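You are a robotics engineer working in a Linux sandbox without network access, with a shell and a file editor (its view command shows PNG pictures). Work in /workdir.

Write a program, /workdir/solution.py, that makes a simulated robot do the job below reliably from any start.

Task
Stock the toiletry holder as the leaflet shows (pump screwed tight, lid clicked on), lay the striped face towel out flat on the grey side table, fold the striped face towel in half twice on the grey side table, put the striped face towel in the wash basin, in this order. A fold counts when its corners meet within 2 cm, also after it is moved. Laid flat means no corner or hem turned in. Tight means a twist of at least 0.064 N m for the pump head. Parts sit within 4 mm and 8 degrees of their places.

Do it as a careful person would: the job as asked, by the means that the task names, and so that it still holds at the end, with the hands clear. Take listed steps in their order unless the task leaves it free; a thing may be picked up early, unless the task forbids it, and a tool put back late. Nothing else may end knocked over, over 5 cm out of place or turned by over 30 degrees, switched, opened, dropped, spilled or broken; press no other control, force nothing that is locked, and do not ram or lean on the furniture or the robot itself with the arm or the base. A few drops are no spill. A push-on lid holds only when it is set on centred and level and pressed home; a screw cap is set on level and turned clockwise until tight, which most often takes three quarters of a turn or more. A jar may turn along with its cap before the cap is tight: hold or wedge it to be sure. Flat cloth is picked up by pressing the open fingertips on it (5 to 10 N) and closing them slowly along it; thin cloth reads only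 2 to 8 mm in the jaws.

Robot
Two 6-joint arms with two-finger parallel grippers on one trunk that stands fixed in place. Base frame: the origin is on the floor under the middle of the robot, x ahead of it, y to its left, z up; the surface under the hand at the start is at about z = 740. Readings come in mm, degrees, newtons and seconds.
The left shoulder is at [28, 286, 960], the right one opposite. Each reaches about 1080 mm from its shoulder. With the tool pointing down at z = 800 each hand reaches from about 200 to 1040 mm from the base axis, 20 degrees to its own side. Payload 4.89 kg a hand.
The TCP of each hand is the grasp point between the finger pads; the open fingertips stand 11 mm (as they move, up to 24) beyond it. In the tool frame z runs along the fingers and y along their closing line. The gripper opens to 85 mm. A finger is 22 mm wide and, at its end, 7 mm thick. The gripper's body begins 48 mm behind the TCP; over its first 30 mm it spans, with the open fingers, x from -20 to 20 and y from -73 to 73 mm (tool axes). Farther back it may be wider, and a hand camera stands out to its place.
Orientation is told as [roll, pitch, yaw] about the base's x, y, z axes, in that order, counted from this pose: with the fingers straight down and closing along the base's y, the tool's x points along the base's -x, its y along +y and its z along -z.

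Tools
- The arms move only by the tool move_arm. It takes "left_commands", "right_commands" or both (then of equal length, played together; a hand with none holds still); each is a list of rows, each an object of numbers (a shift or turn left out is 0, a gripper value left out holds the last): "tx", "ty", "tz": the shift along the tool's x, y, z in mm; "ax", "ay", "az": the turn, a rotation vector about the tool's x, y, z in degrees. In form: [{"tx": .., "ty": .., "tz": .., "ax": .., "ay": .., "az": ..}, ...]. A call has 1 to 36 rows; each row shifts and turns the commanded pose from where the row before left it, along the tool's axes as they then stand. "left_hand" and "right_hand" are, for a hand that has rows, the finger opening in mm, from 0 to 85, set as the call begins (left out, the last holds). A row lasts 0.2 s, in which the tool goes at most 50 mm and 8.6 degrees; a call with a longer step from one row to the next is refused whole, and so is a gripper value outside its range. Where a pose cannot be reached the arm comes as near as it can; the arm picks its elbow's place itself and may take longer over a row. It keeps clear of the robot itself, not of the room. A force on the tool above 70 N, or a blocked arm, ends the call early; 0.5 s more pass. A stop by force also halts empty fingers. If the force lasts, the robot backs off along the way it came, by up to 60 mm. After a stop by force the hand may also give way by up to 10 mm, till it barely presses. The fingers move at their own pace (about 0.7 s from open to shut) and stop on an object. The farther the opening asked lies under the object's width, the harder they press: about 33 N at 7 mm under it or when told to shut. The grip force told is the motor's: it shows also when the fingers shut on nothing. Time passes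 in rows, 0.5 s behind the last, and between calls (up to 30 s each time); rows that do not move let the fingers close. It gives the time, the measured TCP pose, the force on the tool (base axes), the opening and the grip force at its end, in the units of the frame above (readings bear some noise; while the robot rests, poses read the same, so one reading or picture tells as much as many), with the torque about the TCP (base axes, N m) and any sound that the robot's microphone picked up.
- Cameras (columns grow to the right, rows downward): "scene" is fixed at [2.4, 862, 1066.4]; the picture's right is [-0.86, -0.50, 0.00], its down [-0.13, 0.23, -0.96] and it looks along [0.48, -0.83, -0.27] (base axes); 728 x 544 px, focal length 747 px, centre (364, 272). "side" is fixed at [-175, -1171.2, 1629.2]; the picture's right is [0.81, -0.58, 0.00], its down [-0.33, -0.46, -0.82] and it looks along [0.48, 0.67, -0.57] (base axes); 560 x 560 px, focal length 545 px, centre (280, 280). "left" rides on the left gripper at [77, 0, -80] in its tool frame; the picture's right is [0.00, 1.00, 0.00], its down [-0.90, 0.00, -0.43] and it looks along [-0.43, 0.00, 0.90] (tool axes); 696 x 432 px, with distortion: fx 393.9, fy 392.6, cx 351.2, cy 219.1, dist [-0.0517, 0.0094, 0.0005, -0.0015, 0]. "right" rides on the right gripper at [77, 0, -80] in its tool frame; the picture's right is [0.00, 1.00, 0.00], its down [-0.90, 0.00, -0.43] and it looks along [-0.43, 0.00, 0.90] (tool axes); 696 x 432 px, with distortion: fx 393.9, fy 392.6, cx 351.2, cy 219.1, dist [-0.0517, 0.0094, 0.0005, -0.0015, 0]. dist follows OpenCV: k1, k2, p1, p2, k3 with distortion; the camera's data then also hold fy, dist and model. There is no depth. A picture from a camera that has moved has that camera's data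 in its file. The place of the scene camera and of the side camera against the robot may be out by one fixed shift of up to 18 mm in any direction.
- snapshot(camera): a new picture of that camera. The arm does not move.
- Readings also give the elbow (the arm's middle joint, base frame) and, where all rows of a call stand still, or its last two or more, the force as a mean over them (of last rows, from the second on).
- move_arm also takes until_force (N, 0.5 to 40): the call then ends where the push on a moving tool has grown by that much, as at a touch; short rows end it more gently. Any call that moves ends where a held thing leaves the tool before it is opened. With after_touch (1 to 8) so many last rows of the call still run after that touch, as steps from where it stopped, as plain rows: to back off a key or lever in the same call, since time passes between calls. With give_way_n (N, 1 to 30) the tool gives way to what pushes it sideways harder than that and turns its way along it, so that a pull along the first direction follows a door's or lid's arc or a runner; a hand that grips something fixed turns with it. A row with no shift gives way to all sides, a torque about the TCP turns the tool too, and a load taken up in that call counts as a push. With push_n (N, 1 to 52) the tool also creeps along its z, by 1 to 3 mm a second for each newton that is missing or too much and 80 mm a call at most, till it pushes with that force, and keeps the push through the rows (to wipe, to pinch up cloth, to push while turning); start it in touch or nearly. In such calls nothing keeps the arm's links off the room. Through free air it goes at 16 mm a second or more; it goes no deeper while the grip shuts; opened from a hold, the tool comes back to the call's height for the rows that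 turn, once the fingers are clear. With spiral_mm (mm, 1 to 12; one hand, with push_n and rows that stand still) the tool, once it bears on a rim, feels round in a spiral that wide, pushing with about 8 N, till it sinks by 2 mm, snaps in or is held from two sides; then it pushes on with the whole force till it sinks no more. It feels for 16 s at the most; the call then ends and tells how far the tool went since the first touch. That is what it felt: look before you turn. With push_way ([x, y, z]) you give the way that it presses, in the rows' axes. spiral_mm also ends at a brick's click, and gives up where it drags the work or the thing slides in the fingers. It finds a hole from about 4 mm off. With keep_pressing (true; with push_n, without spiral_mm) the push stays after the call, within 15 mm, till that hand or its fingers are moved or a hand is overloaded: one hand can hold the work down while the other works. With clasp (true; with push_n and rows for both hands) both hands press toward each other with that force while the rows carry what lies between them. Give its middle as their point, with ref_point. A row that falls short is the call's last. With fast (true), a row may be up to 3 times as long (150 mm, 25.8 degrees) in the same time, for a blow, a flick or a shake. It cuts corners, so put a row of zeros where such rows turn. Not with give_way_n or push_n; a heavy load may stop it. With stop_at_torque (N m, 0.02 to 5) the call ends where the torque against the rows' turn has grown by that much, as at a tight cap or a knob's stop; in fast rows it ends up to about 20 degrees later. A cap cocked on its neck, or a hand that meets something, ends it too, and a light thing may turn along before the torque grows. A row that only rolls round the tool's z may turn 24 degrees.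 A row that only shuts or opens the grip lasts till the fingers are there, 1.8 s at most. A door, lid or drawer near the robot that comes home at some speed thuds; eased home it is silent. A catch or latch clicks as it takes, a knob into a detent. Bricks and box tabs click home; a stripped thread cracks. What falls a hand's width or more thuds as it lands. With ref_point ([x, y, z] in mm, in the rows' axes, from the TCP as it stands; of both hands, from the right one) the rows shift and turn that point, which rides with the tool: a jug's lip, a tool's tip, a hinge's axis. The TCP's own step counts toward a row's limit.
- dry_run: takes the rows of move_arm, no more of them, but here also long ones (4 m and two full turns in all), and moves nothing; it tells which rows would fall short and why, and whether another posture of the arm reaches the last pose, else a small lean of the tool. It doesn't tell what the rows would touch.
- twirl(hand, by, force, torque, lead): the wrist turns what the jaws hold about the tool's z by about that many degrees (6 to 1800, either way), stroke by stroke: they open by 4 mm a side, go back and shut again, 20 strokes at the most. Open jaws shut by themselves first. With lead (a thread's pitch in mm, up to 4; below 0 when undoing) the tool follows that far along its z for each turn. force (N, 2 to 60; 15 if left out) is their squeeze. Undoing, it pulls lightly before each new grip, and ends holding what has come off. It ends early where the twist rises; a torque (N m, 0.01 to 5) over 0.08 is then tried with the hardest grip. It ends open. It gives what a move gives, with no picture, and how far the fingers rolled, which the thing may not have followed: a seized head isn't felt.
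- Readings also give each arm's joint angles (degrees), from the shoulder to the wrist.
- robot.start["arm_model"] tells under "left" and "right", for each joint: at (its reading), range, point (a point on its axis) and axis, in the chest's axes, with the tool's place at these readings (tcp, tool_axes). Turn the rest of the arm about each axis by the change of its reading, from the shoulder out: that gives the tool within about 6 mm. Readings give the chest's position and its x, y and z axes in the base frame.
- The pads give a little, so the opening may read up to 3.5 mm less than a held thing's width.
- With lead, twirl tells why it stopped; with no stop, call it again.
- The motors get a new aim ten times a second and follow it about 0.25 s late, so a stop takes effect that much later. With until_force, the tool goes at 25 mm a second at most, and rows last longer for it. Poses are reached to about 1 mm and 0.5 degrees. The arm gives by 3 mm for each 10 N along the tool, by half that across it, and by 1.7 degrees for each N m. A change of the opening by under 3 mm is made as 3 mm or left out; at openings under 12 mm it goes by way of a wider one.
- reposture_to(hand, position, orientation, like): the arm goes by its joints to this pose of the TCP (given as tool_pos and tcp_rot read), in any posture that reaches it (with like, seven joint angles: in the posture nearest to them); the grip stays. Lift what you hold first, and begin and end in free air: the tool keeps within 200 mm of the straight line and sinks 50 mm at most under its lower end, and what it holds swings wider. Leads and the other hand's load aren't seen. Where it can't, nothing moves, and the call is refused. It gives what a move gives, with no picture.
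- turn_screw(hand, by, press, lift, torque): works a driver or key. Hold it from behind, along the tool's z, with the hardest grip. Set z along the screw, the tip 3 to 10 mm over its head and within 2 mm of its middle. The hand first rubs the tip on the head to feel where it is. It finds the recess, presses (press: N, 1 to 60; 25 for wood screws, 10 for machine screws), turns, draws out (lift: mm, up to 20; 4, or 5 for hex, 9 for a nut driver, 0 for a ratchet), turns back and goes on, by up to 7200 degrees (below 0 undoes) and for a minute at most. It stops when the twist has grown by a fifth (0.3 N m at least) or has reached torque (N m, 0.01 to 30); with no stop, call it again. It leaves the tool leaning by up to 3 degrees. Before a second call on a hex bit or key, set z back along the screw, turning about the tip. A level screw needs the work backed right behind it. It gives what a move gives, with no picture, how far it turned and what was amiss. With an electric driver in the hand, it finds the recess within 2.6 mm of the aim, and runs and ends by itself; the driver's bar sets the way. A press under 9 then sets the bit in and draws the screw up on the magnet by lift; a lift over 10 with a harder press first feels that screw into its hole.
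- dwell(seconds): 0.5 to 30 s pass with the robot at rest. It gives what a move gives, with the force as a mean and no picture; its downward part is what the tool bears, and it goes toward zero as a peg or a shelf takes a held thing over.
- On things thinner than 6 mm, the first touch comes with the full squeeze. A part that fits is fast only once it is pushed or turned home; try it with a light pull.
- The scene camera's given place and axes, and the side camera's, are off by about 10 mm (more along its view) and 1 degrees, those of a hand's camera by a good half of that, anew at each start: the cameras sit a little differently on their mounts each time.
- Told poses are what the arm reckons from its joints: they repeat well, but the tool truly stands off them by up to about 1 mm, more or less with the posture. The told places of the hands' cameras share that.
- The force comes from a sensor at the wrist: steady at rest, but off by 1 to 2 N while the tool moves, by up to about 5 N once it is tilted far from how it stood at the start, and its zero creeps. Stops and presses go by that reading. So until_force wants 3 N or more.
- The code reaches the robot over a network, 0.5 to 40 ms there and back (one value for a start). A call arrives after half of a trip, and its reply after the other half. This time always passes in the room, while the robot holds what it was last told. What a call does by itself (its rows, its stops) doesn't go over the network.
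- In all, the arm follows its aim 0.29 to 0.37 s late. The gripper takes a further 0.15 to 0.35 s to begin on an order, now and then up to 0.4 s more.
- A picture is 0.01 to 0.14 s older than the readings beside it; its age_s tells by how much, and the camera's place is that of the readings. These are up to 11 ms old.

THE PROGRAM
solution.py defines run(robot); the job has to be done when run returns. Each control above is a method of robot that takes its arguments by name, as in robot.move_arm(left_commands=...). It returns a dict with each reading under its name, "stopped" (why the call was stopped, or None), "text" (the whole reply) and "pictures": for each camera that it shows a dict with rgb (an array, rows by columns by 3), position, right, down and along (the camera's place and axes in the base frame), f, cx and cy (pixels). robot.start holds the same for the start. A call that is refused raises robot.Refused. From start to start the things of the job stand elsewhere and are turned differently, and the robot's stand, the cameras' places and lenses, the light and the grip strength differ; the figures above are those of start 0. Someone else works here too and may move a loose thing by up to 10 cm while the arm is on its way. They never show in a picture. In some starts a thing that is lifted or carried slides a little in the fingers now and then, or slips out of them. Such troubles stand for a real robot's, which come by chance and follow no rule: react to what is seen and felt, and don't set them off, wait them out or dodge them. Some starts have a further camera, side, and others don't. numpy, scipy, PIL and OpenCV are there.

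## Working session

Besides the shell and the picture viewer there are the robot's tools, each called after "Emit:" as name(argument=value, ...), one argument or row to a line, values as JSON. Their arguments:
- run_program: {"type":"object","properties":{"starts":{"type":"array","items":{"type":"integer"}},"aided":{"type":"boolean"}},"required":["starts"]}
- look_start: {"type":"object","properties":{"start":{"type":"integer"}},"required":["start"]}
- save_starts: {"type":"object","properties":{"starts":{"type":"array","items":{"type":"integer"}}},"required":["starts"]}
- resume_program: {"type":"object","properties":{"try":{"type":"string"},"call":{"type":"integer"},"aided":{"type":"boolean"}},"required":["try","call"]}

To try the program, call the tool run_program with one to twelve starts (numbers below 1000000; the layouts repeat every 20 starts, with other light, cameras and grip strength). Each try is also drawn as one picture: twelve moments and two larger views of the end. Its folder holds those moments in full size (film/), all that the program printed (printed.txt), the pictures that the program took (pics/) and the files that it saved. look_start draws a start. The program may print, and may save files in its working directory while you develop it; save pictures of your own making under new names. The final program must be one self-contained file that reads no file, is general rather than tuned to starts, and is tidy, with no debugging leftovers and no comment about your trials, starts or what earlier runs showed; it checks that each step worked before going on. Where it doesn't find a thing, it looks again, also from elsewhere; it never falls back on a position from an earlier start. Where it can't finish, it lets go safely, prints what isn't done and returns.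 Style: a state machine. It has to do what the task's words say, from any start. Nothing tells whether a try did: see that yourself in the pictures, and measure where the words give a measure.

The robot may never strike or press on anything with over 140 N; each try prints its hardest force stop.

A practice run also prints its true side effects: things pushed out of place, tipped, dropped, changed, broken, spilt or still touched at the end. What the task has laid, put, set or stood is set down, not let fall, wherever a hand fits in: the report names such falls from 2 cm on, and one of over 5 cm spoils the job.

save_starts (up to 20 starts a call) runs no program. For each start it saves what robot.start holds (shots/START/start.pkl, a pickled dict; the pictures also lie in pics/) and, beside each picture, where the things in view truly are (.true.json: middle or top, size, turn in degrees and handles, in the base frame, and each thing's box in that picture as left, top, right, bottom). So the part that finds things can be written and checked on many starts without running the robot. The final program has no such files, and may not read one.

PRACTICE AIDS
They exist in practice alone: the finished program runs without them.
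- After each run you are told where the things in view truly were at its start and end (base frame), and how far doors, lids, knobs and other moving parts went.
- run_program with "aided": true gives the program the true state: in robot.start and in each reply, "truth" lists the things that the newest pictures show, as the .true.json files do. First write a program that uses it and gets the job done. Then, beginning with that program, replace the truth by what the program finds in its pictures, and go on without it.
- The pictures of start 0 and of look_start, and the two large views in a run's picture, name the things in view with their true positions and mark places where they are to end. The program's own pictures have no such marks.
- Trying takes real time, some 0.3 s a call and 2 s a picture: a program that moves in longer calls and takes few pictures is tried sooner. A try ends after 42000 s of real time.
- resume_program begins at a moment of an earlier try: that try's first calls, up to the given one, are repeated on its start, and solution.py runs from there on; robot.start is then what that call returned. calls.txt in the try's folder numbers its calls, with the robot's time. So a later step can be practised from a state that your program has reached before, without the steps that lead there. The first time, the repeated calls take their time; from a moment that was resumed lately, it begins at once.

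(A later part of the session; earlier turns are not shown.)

Emit:
run_program(
  starts=[0,10,15,1,11,18,2,3,4,5,7,14],
  aided=true,
)

```text
start 0: the program ran to its end; ended at 259 s after 151 calls; force stops 0; side effects: none; picture: runs/026_start0/film.png
truly, at the start (base frame, mm): toiletry holder middle [591.0, 197.0, 763.0], turned 98.0 degrees; body wash bottle middle [424.0, 360.0, 786.0], turned 135.0 degrees; soap dish middle [434.0, 147.0, 755.0], turned -93.0 degrees; guest soap middle [347.0, 311.0, 757.0], turned -93.0 degrees; sipping beaker middle [315.0, 124.0, 781.0], turned 3.0 degrees; pump head middle [396.0, 232.0, 764.0], turned 104.0 degrees; spout lid middle [338.0, 231.0, 761.0], turned -93.0 degrees; striped face towel middle [502.0, -110.0, 763.0], its own corners [[585.0, -27.0, 743.0], [505.0, -152.0, 742.0], [535.0, -220.0, 743.0], [437.0, 30.0, 746.0]], 28% lying open; grey side table top [610.0, -120.0, 740.0], turned -90.0 degrees; basin top [445.0, -445.0, 744.0], turned -93.0 degrees; bed bath leaflet middle [828.0, -127.0, 873.0], turned -94.0 degrees; pump stand middle [438.0, 232.0, 771.0], turned -93.0 degrees; toiletry board middle [458.0, 225.0, 743.0], turned -93.0 degrees; wash basin middle [445.0, -445.0, 765.0], turned -93.0 degrees; green school t-shirt middle [778.0, 244.0, 772.0], its own corners (two of the hem, then the upper outer ends) [[699.0, 240.0, 741.0], [771.0, 248.0, 741.0], [827.0, 146.0, 741.0], [723.0, 321.0, 741.0]], the middle of its top edge [862.0, 221.0, 745.0], 20% lying open
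truly, at the end (base frame, mm): toiletry holder middle [591.0, 197.0, 763.0], turned 98.0 degrees; body wash bottle middle [424.0, 360.0, 786.0], turned 135.0 degrees; soap dish middle [434.0, 147.0, 755.0], turned -93.0 degrees; guest soap middle [347.0, 311.0, 757.0], turned -93.0 degrees; sipping beaker middle [315.0, 124.0, 781.0], turned 3.0 degrees; pump head middle [396.0, 232.0, 764.0], turned 104.0 degrees; spout lid middle [338.0, 231.0, 761.0], turned -93.0 degrees; striped face towel middle [454.0, -438.0, 756.0], its own corners [[538.0, -369.0, 747.0], [544.0, -365.0, 769.0], [553.0, -371.0, 757.0], [550.0, -372.0, 752.0]], 27% lying open; grey side table top [610.0, -120.0, 740.0], turned -90.0 degrees; basin top [445.0, -445.0, 744.0], turned -90.0 degrees; wash basin middle [445.0, -445.0, 765.0], turned -90.0 degrees; pump stand middle [438.0, 232.0, 771.0], turned -93.0 degrees; toiletry board middle [458.0, 225.0, 743.0], turned -93.0 degrees
truly, parts that move: art kit box right side turns from 90 (shut) to 0 (open) degrees: 0 at the start, 0 to 0 on the way, 0 at the end

start 10: the program ran to its end; ended at 224 s after 130 calls; force stops 0; side effects: none; picture: runs/026_start10/film.png
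truly, at the start (base frame, mm): toiletry holder middle [621.0, 374.0, 763.0], turned -91.0 degrees; body wash bottle middle [503.0, 456.0, 787.0], turned -91.0 degrees; soap dish middle [500.0, 296.0, 755.0], turned -91.0 degrees; guest soap middle [379.0, 482.0, 757.0], turned -31.0 degrees; sipping beaker middle [398.0, 293.0, 781.0], turned -91.0 degrees; pump head middle [496.0, 382.0, 785.0], turned -91.0 degrees; spout lid middle [401.0, 377.0, 761.0], turned -91.0 degrees; striped face towel middle [572.0, 49.0, 765.0], its own corners [[649.0, 150.0, 743.0], [577.0, 1.0, 742.0], [601.0, -61.0, 743.0], [505.0, 197.0, 746.0]], 28% lying open; grey side table top [660.0, 30.0, 740.0], turned -90.0 degrees; basin top [553.0, -306.0, 744.0], turned -95.0 degrees; pump stand middle [501.0, 382.0, 771.0], turned -91.0 degrees; toiletry board middle [521.0, 376.0, 743.0], turned -91.0 degrees; green school t-shirt middle [828.0, 394.0, 772.0], its own corners (two of the hem, then the upper outer ends) [[749.0, 390.0, 741.0], [821.0, 398.0, 741.0], [877.0, 296.0, 741.0], [773.0, 471.0, 741.0]], the middle of its top edge [912.0, 371.0, 745.0], 20% lying open; bed bath leaflet middle [855.0, 39.0, 873.0], turned -96.0 degrees; wash basin middle [553.0, -306.0, 765.0], turned -95.0 degrees; spiral notebook middle [845.0, 700.0, 783.0], turned -180.0 degrees
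truly, at the end (base frame, mm): toiletry holder middle [621.0, 374.0, 763.0], turned -91.0 degrees; body wash bottle middle [503.0, 456.0, 787.0], turned -91.0 degrees; soap dish middle [500.0, 296.0, 755.0], turned -91.0 degrees; guest soap middle [379.0, 482.0, 757.0], turned -31.0 degrees; sipping beaker middle [398.0, 293.0, 781.0], turned -91.0 degrees; pump head middle [496.0, 382.0, 785.0], turned -91.0 degrees; spout lid middle [401.0, 377.0, 761.0], turned -91.0 degrees; striped face towel middle [572.0, -286.0, 757.0], its own corners [[656.0, -221.0, 753.0], [667.0, -225.0, 754.0], [659.0, -217.0, 762.0], [663.0, -212.0, 753.0]], 27% lying open; grey side table top [660.0, 30.0, 740.0], turned -90.0 degrees; basin top [552.0, -306.0, 744.0], turned -90.0 degrees; wash basin middle [552.0, -306.0, 765.0], turned -90.0 degrees; pump stand middle [501.0, 382.0, 771.0], turned -91.0 degrees; toiletry board middle [521.0, 376.0, 743.0], turned -91.0 degrees; bed bath leaflet middle [855.0, 39.0, 873.0], turned -96.0 degrees; pile board middle [760.0, -280.0, 528.0], turned -90.0 degrees

start 15: the program ran to its end; ended at 215 s after 130 calls; force stops 0; side effects: none; picture: runs/026_start15/film.png
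truly, at the start (base frame, mm): toiletry holder middle [601.0, 291.0, 763.0], turned -79.0 degrees; body wash bottle middle [487.0, 361.0, 787.0], turned -120.0 degrees; soap dish middle [440.0, 195.0, 755.0], turned -90.0 degrees; guest soap middle [307.0, 362.0, 757.0], turned -137.0 degrees; sipping beaker middle [338.0, 190.0, 781.0], turned -90.0 degrees; pump head middle [464.0, 296.0, 764.0], turned 125.0 degrees; spout lid middle [325.0, 271.0, 761.0], turned 46.0 degrees; striped face towel middle [474.0, -57.0, 764.0], its own corners [[549.0, 40.0, 743.0], [476.0, -102.0, 742.0], [510.0, -164.0, 747.0], [411.0, 80.0, 746.0]], 27% lying open; grey side table top [610.0, -70.0, 740.0], turned -90.0 degrees; basin top [528.0, -429.0, 744.0], turned -94.0 degrees; bed bath leaflet middle [810.0, -76.0, 873.0], turned -84.0 degrees; pump stand middle [440.0, 281.0, 771.0], turned -90.0 degrees; toiletry board middle [460.0, 275.0, 743.0], turned -90.0 degrees; green school t-shirt middle [778.0, 294.0, 772.0], its own corners (two of the hem, then the upper outer ends) [[699.0, 290.0, 741.0], [771.0, 298.0, 741.0], [827.0, 196.0, 741.0], [723.0, 371.0, 741.0]], the middle of its top edge [862.0, 271.0, 745.0], 20% lying open; wash basin middle [528.0, -429.0, 765.0], turned -94.0 degrees; spiral notebook middle [795.0, 600.0, 783.0], turned -180.0 degrees
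truly, at the end (base frame, mm): toiletry holder middle [601.0, 291.0, 763.0], turned -79.0 degrees; body wash bottle middle [487.0, 361.0, 787.0], turned -120.0 degrees; soap dish middle [440.0, 195.0, 755.0], turned -90.0 degrees; guest soap middle [307.0, 362.0, 757.0], turned -137.0 degrees; sipping beaker middle [338.0, 190.0, 781.0], turned -90.0 degrees; pump head middle [464.0, 296.0, 764.0], turned 125.0 degrees; spout lid middle [325.0, 271.0, 761.0], turned 46.0 degrees; striped face towel middle [560.0, -406.0, 757.0], its own corners [[657.0, -344.0, 752.0], [656.0, -356.0, 758.0], [652.0, -340.0, 756.0], [655.0, -339.0, 747.0]], 25% lying open; grey side table top [610.0, -70.0, 740.0], turned -90.0 degrees; basin top [526.0, -429.0, 744.0], turned -90.0 degrees; wash basin middle [526.0, -429.0, 765.0], turned -90.0 degrees; pump stand middle [440.0, 281.0, 771.0], turned -90.0 degrees; toiletry board middle [460.0, 275.0, 743.0], turned -90.0 degrees; folded green t-shirt middle [610.0, -385.0, 562.0], turned -89.0 degrees; folded green t-shirt middle [620.0, -381.0, 541.0], turned -91.0 degrees; bed bath leaflet middle [810.0, -76.0, 873.0], turned -84.0 degrees

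start 1: the program ran to its end; ended at 290 s after 182 calls; force stops 0; side effects: none; picture: runs/026_start1/film.png
truly, at the start (base frame, mm): toiletry holder middle [510.0, 225.0, 763.0], turned -90.0 degrees; body wash bottle middle [370.0, 323.0, 787.0], turned 42.0 degrees; soap dish middle [390.0, 145.0, 755.0], turned -90.0 degrees; guest soap middle [287.0, 339.0, 757.0], turned -54.0 degrees; sipping beaker middle [260.0, 106.0, 781.0], turned 82.0 degrees; pump head middle [415.0, 254.0, 764.0], turned 8.0 degrees; spout lid middle [290.0, 224.0, 761.0], turned -90.0 degrees; striped face towel middle [466.0, -134.0, 765.0], its own corners [[530.0, -21.0, 743.0], [462.0, -179.0, 742.0], [507.0, -246.0, 743.0], [373.0, -8.0, 746.0]], 28% lying open; grey side table top [560.0, -120.0, 740.0], turned -90.0 degrees; basin top [471.0, -450.0, 744.0], turned -84.0 degrees; green school t-shirt middle [728.0, 245.0, 772.0], its own corners (two of the hem, then the upper outer ends) [[649.0, 240.0, 741.0], [721.0, 248.0, 741.0], [777.0, 146.0, 741.0], [673.0, 322.0, 741.0]], the middle of its top edge [812.0, 222.0, 745.0], 20% lying open; wash basin middle [471.0, -450.0, 765.0], turned -84.0 degrees; bed bath leaflet middle [784.0, -130.0, 873.0], turned -87.0 degrees; spiral notebook middle [745.0, 550.0, 783.0], turned -180.0 degrees; pump stand middle [390.0, 231.0, 771.0], turned -90.0 degrees; toiletry board middle [410.0, 225.0, 743.0], turned -90.0 degrees
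truly, at the end (base frame, mm): toiletry holder middle [510.0, 225.0, 763.0], turned -90.0 degrees; body wash bottle middle [370.0, 323.0, 787.0], turned 42.0 degrees; soap dish middle [390.0, 145.0, 755.0], turned -90.0 degrees; guest soap middle [287.0, 339.0, 757.0], turned -54.0 degrees; sipping beaker middle [256.0, 109.0, 781.0], turned 92.0 degrees; pump head middle [415.0, 254.0, 764.0], turned 8.0 degrees; spout lid middle [290.0, 224.0, 761.0], turned -90.0 degrees; striped face towel middle [482.0, -434.0, 761.0], its own corners [[433.0, -441.0, 752.0], [585.0, -361.0, 751.0], [586.0, -371.0, 751.0], [580.0, -375.0, 747.0]], 26% lying open; grey side table top [560.0, -120.0, 740.0], turned -90.0 degrees; basin top [475.0, -450.0, 744.0], turned -90.0 degrees; wash basin middle [475.0, -450.0, 765.0], turned -90.0 degrees; pump stand middle [390.0, 231.0, 771.0], turned -90.0 degrees; toiletry board middle [410.0, 225.0, 743.0], turned -90.0 degrees; folded green t-shirt middle [560.0, -434.0, 562.0], turned -89.0 degrees; folded green t-shirt middle [570.0, -430.0, 541.0], turned -91.0 degrees; bed bath leaflet middle [784.0, -130.0, 873.0], turned -87.0 degrees
stow not all layers were caught

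start 11: the program ran to its end; ended at 244 s after 148 calls; force stops 0; side effects: wc basin was pushed out of place; picture: runs/026_start11/film.png
truly, at the start (base frame, mm): toiletry holder middle [539.0, 253.0, 762.0], turned 76.0 degrees; body wash bottle middle [426.0, 420.0, 787.0], turned 72.0 degrees; soap dish middle [386.0, 249.0, 755.0], turned -92.0 degrees; guest soap middle [266.0, 419.0, 757.0], turned 142.0 degrees; sipping beaker middle [534.0, 433.0, 781.0], turned 37.0 degrees; pump head middle [417.0, 313.0, 758.0], turned -48.0 degrees; spout lid middle [318.0, 324.0, 761.0], turned 167.0 degrees; striped face towel middle [466.0, -34.0, 765.0], its own corners [[530.0, 79.0, 743.0], [462.0, -80.0, 742.0], [507.0, -146.0, 743.0], [373.0, 92.0, 746.0]], 28% lying open; grey side table top [560.0, -20.0, 740.0], turned -90.0 degrees; basin top [405.0, -347.0, 744.0], turned -91.0 degrees; bed bath leaflet middle [773.0, -10.0, 873.0], turned -93.0 degrees; pump stand middle [388.0, 335.0, 771.0], turned -92.0 degrees; toiletry board middle [408.0, 328.0, 743.0], turned -92.0 degrees; wash basin middle [405.0, -347.0, 765.0], turned -91.0 degrees; green school t-shirt middle [728.0, 344.0, 772.0], its own corners (two of the hem, then the upper outer ends) [[649.0, 340.0, 741.0], [721.0, 348.0, 741.0], [777.0, 246.0, 741.0], [673.0, 421.0, 741.0]], the middle of its top edge [812.0, 321.0, 745.0], 20% lying open
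truly, at the end (base frame, mm): toiletry holder middle [539.0, 253.0, 762.0], turned 76.0 degrees; body wash bottle middle [426.0, 420.0, 787.0], turned 72.0 degrees; soap dish middle [386.0, 249.0, 755.0], turned -92.0 degrees; guest soap middle [266.0, 419.0, 757.0], turned 142.0 degrees; sipping beaker middle [534.0, 433.0, 781.0], turned 37.0 degrees; pump head middle [417.0, 313.0, 758.0], turned -48.0 degrees; spout lid middle [318.0, 324.0, 761.0], turned 167.0 degrees; striped face towel middle [458.0, -101.0, 746.0], its own corners [[322.0, 46.0, 745.0], [634.0, 7.0, 745.0], [572.0, -264.0, 743.0], [273.0, -193.0, 747.0]], 72% lying open; grey side table top [560.0, -20.0, 740.0], turned -90.0 degrees; basin top [404.0, -460.0, 744.0], turned -90.0 degrees; bed bath leaflet middle [773.0, -10.0, 873.0], turned -93.0 degrees; wash basin middle [404.0, -460.0, 765.0], turned -90.0 degrees
spread a hand fell short of the towel
spread a hand fell short of the towel
spread the towel is not where it was

start 18: the program ran to its end; ended at 215 s after 130 calls; force stops 0; side effects: none; picture: runs/026_start18/film.png
truly, at the start (base frame, mm): toiletry holder middle [522.0, 301.0, 763.0], turned 93.0 degrees; body wash bottle middle [375.0, 364.0, 787.0], turned 100.0 degrees; soap dish middle [390.0, 195.0, 755.0], turned -90.0 degrees; guest soap middle [242.0, 393.0, 755.0], turned 176.0 degrees; sipping beaker middle [257.0, 175.0, 781.0], turned -40.0 degrees; pump head middle [437.0, 276.0, 758.0], turned -35.0 degrees; spout lid middle [262.0, 273.0, 761.0], turned 89.0 degrees; striped face towel middle [471.0, -70.0, 765.0], its own corners [[541.0, 36.0, 743.0], [467.0, -121.0, 742.0], [503.0, -185.0, 743.0], [387.0,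 59.0, 746.0]], 28% lying open; grey side table top [560.0, -70.0, 740.0], turned -90.0 degrees; basin top [426.0, -418.0, 744.0], turned -98.0 degrees; green school t-shirt middle [728.0, 294.0, 772.0], its own corners (two of the hem, then the upper outer ends) [[649.0, 290.0, 741.0], [721.0, 298.0, 741.0], [777.0, 196.0, 741.0], [673.0, 371.0, 741.0]], the middle of its top edge [812.0, 271.0, 745.0], 20% lying open; toiletry board middle [410.0, 275.0, 743.0], turned -90.0 degrees; pump stand middle [390.0, 281.0, 771.0], turned -90.0 degrees; bed bath leaflet middle [749.0, -47.0, 873.0], turned -86.0 degrees; wash basin middle [426.0, -418.0, 765.0], turned -98.0 degrees; spiral notebook middle [745.0, 600.0, 783.0], turned -180.0 degrees
truly, at the end (base frame, mm): toiletry holder middle [522.0, 301.0, 763.0], turned 93.0 degrees; body wash bottle middle [375.0, 364.0, 787.0], turned 100.0 degrees; soap dish middle [390.0, 195.0, 755.0], turned -90.0 degrees; guest soap middle [242.0, 393.0, 755.0], turned 176.0 degrees; sipping beaker middle [257.0, 175.0, 781.0], turned -40.0 degrees; pump head middle [437.0, 276.0, 758.0], turned -35.0 degrees; spout lid middle [262.0, 273.0, 761.0], turned 89.0 degrees; striped face towel middle [416.0, -393.0, 762.0], its own corners [[519.0, -323.0, 754.0], [523.0, -323.0, 766.0], [507.0, -318.0, 783.0], [479.0, -485.0, 747.0]], 27% lying open; grey side table top [560.0, -70.0, 740.0], turned -90.0 degrees; basin top [423.0, -417.0, 744.0], turned -90.0 degrees; wash basin middle [423.0, -417.0, 765.0], turned -90.0 degrees; pump stand middle [390.0, 281.0, 771.0], turned -90.0 degrees; toiletry board middle [410.0, 275.0, 743.0], turned -90.0 degrees; folded green t-shirt middle [560.0, -385.0, 562.0], turned -89.0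 degrees; folded green t-shirt middle [570.0, -381.0, 541.0], turned -91.0 degrees; green school t-shirt middle [728.0, 294.0, 772.0], its own corners (two of the hem, then the upper outer ends) [[649.0, 290.0, 741.0], [721.0, 298.0, 741.0], [777.0, 196.0, 741.0], [673.0, 371.0, 741.0]], the middle of its top edge [812.0, 271.0, 745.0], 20% lying open
truly, parts that move: art kit box back wall turns from 90 (shut) to 0 (open) degrees: -0 at the start, -0 to -0 on the way, -0 at the end

start 2: the program ran to its end; ended at 352 s after 207 calls; force stops 0; side effects: wc beaker on the floor; picture: runs/026_start2/film.png
truly, at the start (base frame, mm): toiletry holder middle [570.0, 323.0, 763.0], turned -95.0 degrees; body wash bottle middle [471.0, 436.0, 787.0], turned -109.0 degrees; soap dish middle [444.0, 253.0, 755.0], turned -95.0 degrees; guest soap middle [299.0, 435.0, 755.0], turned -22.0 degrees; sipping beaker middle [320.0, 240.0, 781.0], turned -166.0 degrees; pump head middle [437.0, 318.0, 765.0], turned -29.0 degrees; spout lid middle [316.0, 326.0, 761.0], turned -112.0 degrees; striped face towel middle [499.0, -30.0, 765.0], its own corners [[581.0, 46.0, 743.0], [495.0, -81.0, 742.0], [531.0, -145.0, 743.0], [419.0, 98.0, 746.0]], 28% lying open; grey side table top [610.0, -20.0, 740.0], turned -90.0 degrees; basin top [490.0, -395.0, 744.0], turned -90.0 degrees; pump stand middle [451.0, 339.0, 771.0], turned -95.0 degrees; toiletry board middle [470.0, 331.0, 743.0], turned -95.0 degrees; bed bath leaflet middle [775.0, -18.0, 873.0], turned -85.0 degrees; wash basin middle [490.0, -395.0, 765.0], turned -90.0 degrees; green school t-shirt middle [778.0, 344.0, 772.0], its own corners (two of the hem, then the upper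 outer ends) [[699.0, 340.0, 741.0], [771.0, 348.0, 741.0], [827.0, 246.0, 741.0], [723.0, 421.0, 741.0]], the middle of its top edge [862.0, 321.0, 745.0], 20% lying open
truly, at the end (base frame, mm): toiletry holder middle [570.0, 323.0, 763.0], turned -95.0 degrees; body wash bottle middle [471.0, 436.0, 787.0], turned -109.0 degrees; soap dish middle [444.0, 253.0, 755.0], turned -95.0 degrees; guest soap middle [299.0, 435.0, 755.0], turned -22.0 degrees; sipping beaker middle [-209.0, 697.0, 24.0], turned -153.0 degrees; pump head middle [437.0, 318.0, 765.0], turned -29.0 degrees; spout lid middle [316.0, 327.0, 761.0], turned -112.0 degrees; striped face towel middle [484.0, -403.0, 756.0], its own corners [[396.0, -466.0, 747.0], [390.0, -472.0, 764.0], [387.0, -472.0, 757.0], [390.0, -466.0, 753.0]], 26% lying open; grey side table top [610.0, -20.0, 740.0], turned -90.0 degrees; basin top [490.0, -395.0, 744.0], turned -90.0 degrees; wash basin middle [490.0, -395.0, 765.0], turned -90.0 degrees; pump stand middle [451.0, 339.0, 771.0], turned -95.0 degrees; toiletry board middle [470.0, 331.0, 743.0], turned -95.0 degrees; folded green t-shirt middle [620.0, -331.0, 541.0], turned -91.0 degrees; pile board middle [710.0, -330.0, 528.0], turned -90.0 degrees; bed bath leaflet middle [775.0, -18.0, 873.0], turned -85.0 degrees
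truly, parts that move: art kit box back wall turns from 90 (shut) to 0 (open) degrees: -0 at the start, -0 to -0 on the way, -0 at the end
spread the towel is not where it was

start 3: the program ran to its end; ended at 315 s after 185 calls; force stops 0; side effects: none; picture: runs/026_start3/film.png
truly, at the start (base frame, mm): toiletry holder middle [656.0, 205.0, 761.0], turned -93.0 degrees; body wash bottle middle [495.0, 388.0, 787.0], turned -75.0 degrees; soap dish middle [512.0, 211.0, 755.0], turned 76.0 degrees; guest soap middle [357.0, 162.0, 757.0], turned -19.0 degrees; sipping beaker middle [623.0, 374.0, 781.0], turned -122.0 degrees; pump head middle [520.0, 305.0, 758.0], turned -162.0 degrees; spout lid middle [354.0, 286.0, 761.0], turned 141.0 degrees; striped face towel middle [568.0, -63.0, 765.0], its own corners [[642.0, 39.0, 743.0], [569.0, -107.0, 742.0], [618.0, -165.0, 746.0], [507.0, 82.0, 746.0]], 28% lying open; grey side table top [660.0, -70.0, 740.0], turned -90.0 degrees; basin top [511.0, -422.0, 744.0], turned -89.0 degrees; bed bath leaflet middle [861.0, -42.0, 873.0], turned -93.0 degrees; pump stand middle [488.0, 289.0, 771.0], turned -91.0 degrees; toiletry board middle [508.0, 283.0, 743.0], turned -91.0 degrees; green school t-shirt middle [828.0, 295.0, 772.0], its own corners (two of the hem, then the upper outer ends) [[749.0, 290.0, 741.0], [821.0, 298.0, 741.0], [877.0, 196.0, 741.0], [773.0, 372.0, 741.0]], the middle of its top edge [912.0, 272.0, 745.0], 20% lying open; wash basin middle [511.0, -422.0, 765.0], turned -89.0 degrees
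truly, at the end (base frame, mm): toiletry holder middle [656.0, 205.0, 761.0], turned -93.0 degrees; body wash bottle middle [495.0, 388.0, 787.0], turned -75.0 degrees; soap dish middle [512.0, 211.0, 755.0], turned 76.0 degrees; guest soap middle [357.0, 162.0, 757.0], turned -19.0 degrees; sipping beaker middle [623.0, 374.0, 781.0], turned -122.0 degrees; pump head middle [520.0, 305.0, 758.0], turned -162.0 degrees; spout lid middle [354.0, 286.0, 761.0], turned 141.0 degrees; striped face towel middle [535.0, -394.0, 758.0], its own corners [[633.0, -335.0, 770.0], [631.0, -347.0, 778.0], [620.0, -340.0, 786.0], [626.0, -344.0, 765.0]], 26% lying open; grey side table top [660.0, -70.0, 740.0], turned -90.0 degrees; basin top [510.0, -422.0, 744.0], turned -90.0 degrees; wash basin middle [510.0, -422.0, 765.0], turned -90.0 degrees; pump stand middle [488.0, 289.0, 771.0], turned -91.0 degrees; toiletry board middle [508.0, 283.0, 743.0], turned -91.0 degrees; folded green t-shirt middle [660.0, -384.0, 562.0], turned -89.0 degrees; folded green t-shirt middle [670.0, -380.0, 541.0], turned -91.0 degrees
truly, parts that move: art kit box lid turns from 90 (shut) to 0 (open) degrees: 0 at the start, 0 to 0 on the way, 0 at the end; art kit box back wall turns from 90 (shut) to 0 (open) degrees: -0 at the start, -0 to -0 on the way, -0 at the end
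spread a corner was missed

start 4: the program ran to its end; ended at 227 s after 134 calls; force stops 0; side effects: none; picture: runs/026_start4/film.png
truly, at the start (base frame, mm): toiletry holder middle [652.0, 243.0, 763.0], turned 85.0 degrees; body wash bottle middle [565.0, 426.0, 783.0], turned 87.0 degrees; soap dish middle [540.0, 195.0, 755.0], turned -90.0 degrees; guest soap middle [461.0, 386.0, 757.0], turned 12.0 degrees; sipping beaker middle [438.0, 190.0, 781.0], turned -90.0 degrees; pump head middle [517.0, 294.0, 764.0], turned -123.0 degrees; spout lid middle [421.0, 293.0, 761.0], turned 155.0 degrees; striped face towel middle [600.0, -91.0, 764.0], its own corners [[670.0, 15.0, 743.0], [599.0, -142.0, 742.0], [642.0, -201.0, 743.0], [509.0, 37.0, 746.0]], 28% lying open; grey side table top [710.0, -70.0, 740.0], turned -90.0 degrees; basin top [639.0, -430.0, 744.0], turned -85.0 degrees; green school t-shirt middle [878.0, 294.0, 772.0], its own corners (two of the hem, then the upper outer ends) [[799.0, 290.0, 741.0], [871.0, 298.0, 741.0], [927.0, 196.0, 741.0], [823.0, 371.0, 741.0]], the middle of its top edge [962.0, 271.0, 745.0], 20% lying open; pump stand middle [540.0, 281.0, 771.0], turned -90.0 degrees; toiletry board middle [560.0, 275.0, 743.0], turned -90.0 degrees; spiral notebook middle [895.0, 600.0, 783.0], turned -180.0 degrees; bed bath leaflet middle [909.0, -73.0, 873.0], turned -88.0 degrees; wash basin middle [639.0, -430.0, 765.0], turned -85.0 degrees
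truly, at the end (base frame, mm): toiletry holder middle [652.0, 243.0, 763.0], turned 85.0 degrees; body wash bottle middle [565.0, 426.0, 783.0], turned 87.0 degrees; soap dish middle [540.0, 195.0, 755.0], turned -90.0 degrees; guest soap middle [461.0, 386.0, 757.0], turned 12.0 degrees; sipping beaker middle [438.0, 190.0, 781.0], turned -90.0 degrees; pump head middle [517.0, 294.0, 764.0], turned -123.0 degrees; spout lid middle [421.0, 293.0, 761.0], turned 155.0 degrees; striped face towel middle [608.0, -454.0, 756.0], its own corners [[516.0, -523.0, 753.0], [510.0, -497.0, 758.0], [514.0, -507.0, 761.0], [513.0, -530.0, 748.0]], 27% lying open; grey side table top [710.0, -70.0, 740.0], turned -90.0 degrees; basin top [640.0, -430.0, 744.0], turned -90.0 degrees; wash basin middle [640.0, -430.0, 765.0], turned -90.0 degrees; pump stand middle [540.0, 281.0, 771.0], turned -90.0 degrees; toiletry board middle [560.0, 275.0, 743.0], turned -90.0 degrees; bed bath leaflet middle [909.0, -73.0, 873.0], turned -88.0 degrees; pile board middle [810.0, -380.0, 528.0], turned -90.0 degrees
spread a hand fell short of the towel

start 5: the program ran to its end; ended at 216 s after 131 calls; force stops 0; side effects: none; picture: runs/026_start5/film.png
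truly, at the start (base frame, mm): toiletry holder middle [614.0, 356.0, 763.0], turned 101.0 degrees; body wash bottle middle [505.0, 463.0, 787.0], turned -63.0 degrees; soap dish middle [490.0, 295.0, 755.0], turned -90.0 degrees; guest soap middle [426.0, 485.0, 757.0], turned 171.0 degrees; sipping beaker middle [388.0, 290.0, 781.0], turned -90.0 degrees; pump head middle [484.0, 381.0, 785.0], turned -90.0 degrees; spout lid middle [402.0, 372.0, 761.0], turned -90.0 degrees; striped face towel middle [544.0, 32.0, 765.0], its own corners [[618.0, 129.0, 743.0], [541.0, -15.0, 742.0], [577.0, -83.0, 743.0], [463.0, 169.0, 746.0]], 28% lying open; grey side table top [660.0, 30.0, 740.0], turned -90.0 degrees; basin top [512.0, -315.0, 744.0], turned -79.0 degrees; pump stand middle [490.0, 381.0, 771.0], turned -90.0 degrees; toiletry board middle [510.0, 375.0, 743.0], turned -90.0 degrees; wash basin middle [512.0, -315.0, 765.0], turned -79.0 degrees; bed bath leaflet middle [890.0, 25.0, 873.0], turned -92.0 degrees; green school t-shirt middle [828.0, 394.0, 772.0], its own corners (two of the hem, then the upper outer ends) [[749.0, 390.0, 741.0], [821.0, 398.0, 741.0], [877.0, 296.0, 741.0], [773.0, 471.0, 741.0]], the middle of its top edge [912.0, 371.0, 745.0], 20% lying open
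truly, at the end (base frame, mm): toiletry holder middle [614.0, 356.0, 763.0], turned 101.0 degrees; body wash bottle middle [505.0, 463.0, 787.0], turned -63.0 degrees; soap dish middle [490.0, 295.0, 755.0], turned -90.0 degrees; guest soap middle [426.0, 485.0, 757.0], turned 171.0 degrees; sipping beaker middle [388.0, 290.0, 781.0], turned -90.0 degrees; pump head middle [484.0, 381.0, 785.0], turned -90.0 degrees; spout lid middle [402.0, 372.0, 761.0], turned -90.0 degrees; striped face towel middle [548.0, -293.0, 759.0], its own corners [[626.0, -222.0, 755.0], [638.0, -232.0, 763.0], [635.0, -227.0, 775.0], [627.0, -231.0, 752.0]], 26% lying open; grey side table top [660.0, 30.0, 740.0], turned -90.0 degrees; basin top [514.0, -315.0, 744.0], turned -90.0 degrees; wash basin middle [514.0, -315.0, 765.0], turned -90.0 degrees; pump stand middle [490.0, 381.0, 771.0], turned -90.0 degrees; toiletry board middle [510.0, 375.0, 743.0], turned -90.0 degrees; folded green t-shirt middle [660.0, -285.0, 562.0], turned -89.0 degrees; folded green t-shirt middle [670.0, -281.0, 541.0], turned -91.0 degrees

start 7: the program ran to its end; ended at 226 s after 130 calls; force stops 0; side effects: none; picture: runs/026_start7/film.png
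truly, at the start (base frame, mm): toiletry holder middle [603.0, 314.0, 762.0], turned 83.0 degrees; body wash bottle middle [478.0, 372.0, 787.0], turned -170.0 degrees; soap dish middle [490.0, 195.0, 755.0], turned -90.0 degrees; guest soap middle [378.0, 392.0, 757.0], turned -84.0 degrees; sipping beaker middle [337.0, 178.0, 779.0], turned 29.0 degrees; pump head middle [464.0, 285.0, 765.0], turned 145.0 degrees; spout lid middle [402.0, 275.0, 761.0], turned -176.0 degrees; striped face towel middle [532.0, -88.0, 765.0], its own corners [[589.0, 22.0, 743.0], [528.0, -136.0, 742.0], [576.0, -199.0, 743.0], [443.0, 38.0, 746.0]], 28% lying open; grey side table top [660.0, -70.0, 740.0], turned -90.0 degrees; basin top [563.0, -417.0, 744.0], turned -95.0 degrees; green school t-shirt middle [828.0, 294.0, 772.0], its own corners (two of the hem, then the upper outer ends) [[749.0, 290.0, 741.0], [821.0, 298.0, 741.0], [877.0, 196.0, 741.0], [773.0, 371.0, 741.0]], the middle of its top edge [912.0, 271.0, 745.0], 20% lying open; pump stand middle [490.0, 281.0, 771.0], turned -90.0 degrees; toiletry board middle [510.0, 275.0, 743.0], turned -90.0 degrees; spiral notebook middle [845.0, 600.0, 783.0], turned -180.0 degrees; wash basin middle [563.0, -417.0, 765.0], turned -95.0 degrees; bed bath leaflet middle [879.0, -57.0, 873.0], turned -89.0 degrees
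truly, at the end (base frame, mm): toiletry holder middle [603.0, 314.0, 762.0], turned 83.0 degrees; body wash bottle middle [478.0, 372.0, 787.0], turned -170.0 degrees; soap dish middle [490.0, 195.0, 755.0], turned -90.0 degrees; guest soap middle [378.0, 392.0, 757.0], turned -84.0 degrees; sipping beaker middle [337.0, 178.0, 779.0], turned 29.0 degrees; pump head middle [464.0, 285.0, 765.0], turned 145.0 degrees; spout lid middle [402.0, 275.0, 761.0], turned -176.0 degrees; striped face towel middle [530.0, -433.0, 757.0], its own corners [[439.0, -494.0, 753.0], [432.0, -476.0, 758.0], [438.0, -491.0, 758.0], [430.0, -501.0, 747.0]], 27% lying open; grey side table top [660.0, -70.0, 740.0], turned -90.0 degrees; basin top [560.0, -416.0, 744.0], turned -90.0 degrees; wash basin middle [560.0, -416.0, 765.0], turned -90.0 degrees; pump stand middle [490.0, 281.0, 771.0], turned -90.0 degrees; toiletry board middle [510.0, 275.0, 743.0], turned -90.0 degrees; folded green t-shirt middle [660.0, -385.0, 562.0], turned -89.0 degrees; folded green t-shirt middle [670.0, -381.0, 541.0], turned -91.0 degrees; pile board middle [760.0, -380.0, 528.0], turned -90.0 degrees

start 14: the program ran to its end; ended at 221 s after 130 calls; force stops 0; side effects: none; picture: runs/026_start14/film.png
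truly, at the start (base frame, mm): toiletry holder middle [683.0, 307.0, 762.0], turned 74.0 degrees; body wash bottle middle [575.0, 476.0, 787.0], turned 5.0 degrees; soap dish middle [523.0, 303.0, 755.0], turned 11.0 degrees; guest soap middle [458.0, 478.0, 757.0], turned -93.0 degrees; sipping beaker middle [417.0, 265.0, 781.0], turned -90.0 degrees; pump head middle [564.0, 443.0, 767.0], turned 73.0 degrees; spout lid middle [416.0, 384.0, 761.0], turned 121.0 degrees; striped face towel middle [595.0, 9.0, 765.0], its own corners [[658.0, 120.0, 743.0], [591.0, -39.0, 742.0], [633.0, -103.0, 743.0], [502.0, 137.0, 746.0]], 28% lying open; grey side table top [710.0, 30.0, 740.0], turned -90.0 degrees; basin top [571.0, -324.0, 744.0], turned -93.0 degrees; pump stand middle [540.0, 381.0, 771.0], turned -90.0 degrees; bed bath leaflet middle [919.0, 28.0, 873.0], turned -89.0 degrees; wash basin middle [571.0, -324.0, 765.0], turned -93.0 degrees; toiletry board middle [560.0, 375.0, 743.0], turned -90.0 degrees
truly, at the end (base frame, mm): toiletry holder middle [683.0, 307.0, 762.0], turned 74.0 degrees; body wash bottle middle [575.0, 476.0, 787.0], turned 5.0 degrees; soap dish middle [523.0, 303.0, 755.0], turned 11.0 degrees; guest soap middle [458.0, 478.0, 757.0], turned -93.0 degrees; sipping beaker middle [417.0, 265.0, 781.0], turned -90.0 degrees; pump head middle [564.0, 443.0, 767.0], turned 73.0 degrees; spout lid middle [416.0, 384.0, 761.0], turned 121.0 degrees; striped face towel middle [586.0, -301.0, 756.0], its own corners [[674.0, -239.0, 752.0], [685.0, -245.0, 755.0], [677.0, -236.0, 763.0], [678.0, -231.0, 747.0]], 26% lying open; grey side table top [710.0, 30.0, 740.0], turned -90.0 degrees; basin top [570.0, -325.0, 744.0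], turned -90.0 degrees; wash basin middle [570.0, -325.0, 765.0], turned -90.0 degrees; pump stand middle [540.0, 381.0, 771.0], turned -90.0 degrees; toiletry board middle [560.0, 375.0, 743.0], turned -90.0 degrees; folded green t-shirt middle [710.0, -285.0, 562.0], turned -89.0 degrees; folded green t-shirt middle [720.0, -281.0, 541.0], turned -91.0 degrees; pile board middle [810.0, -280.0, 528.0], turned -90.0 degrees
```

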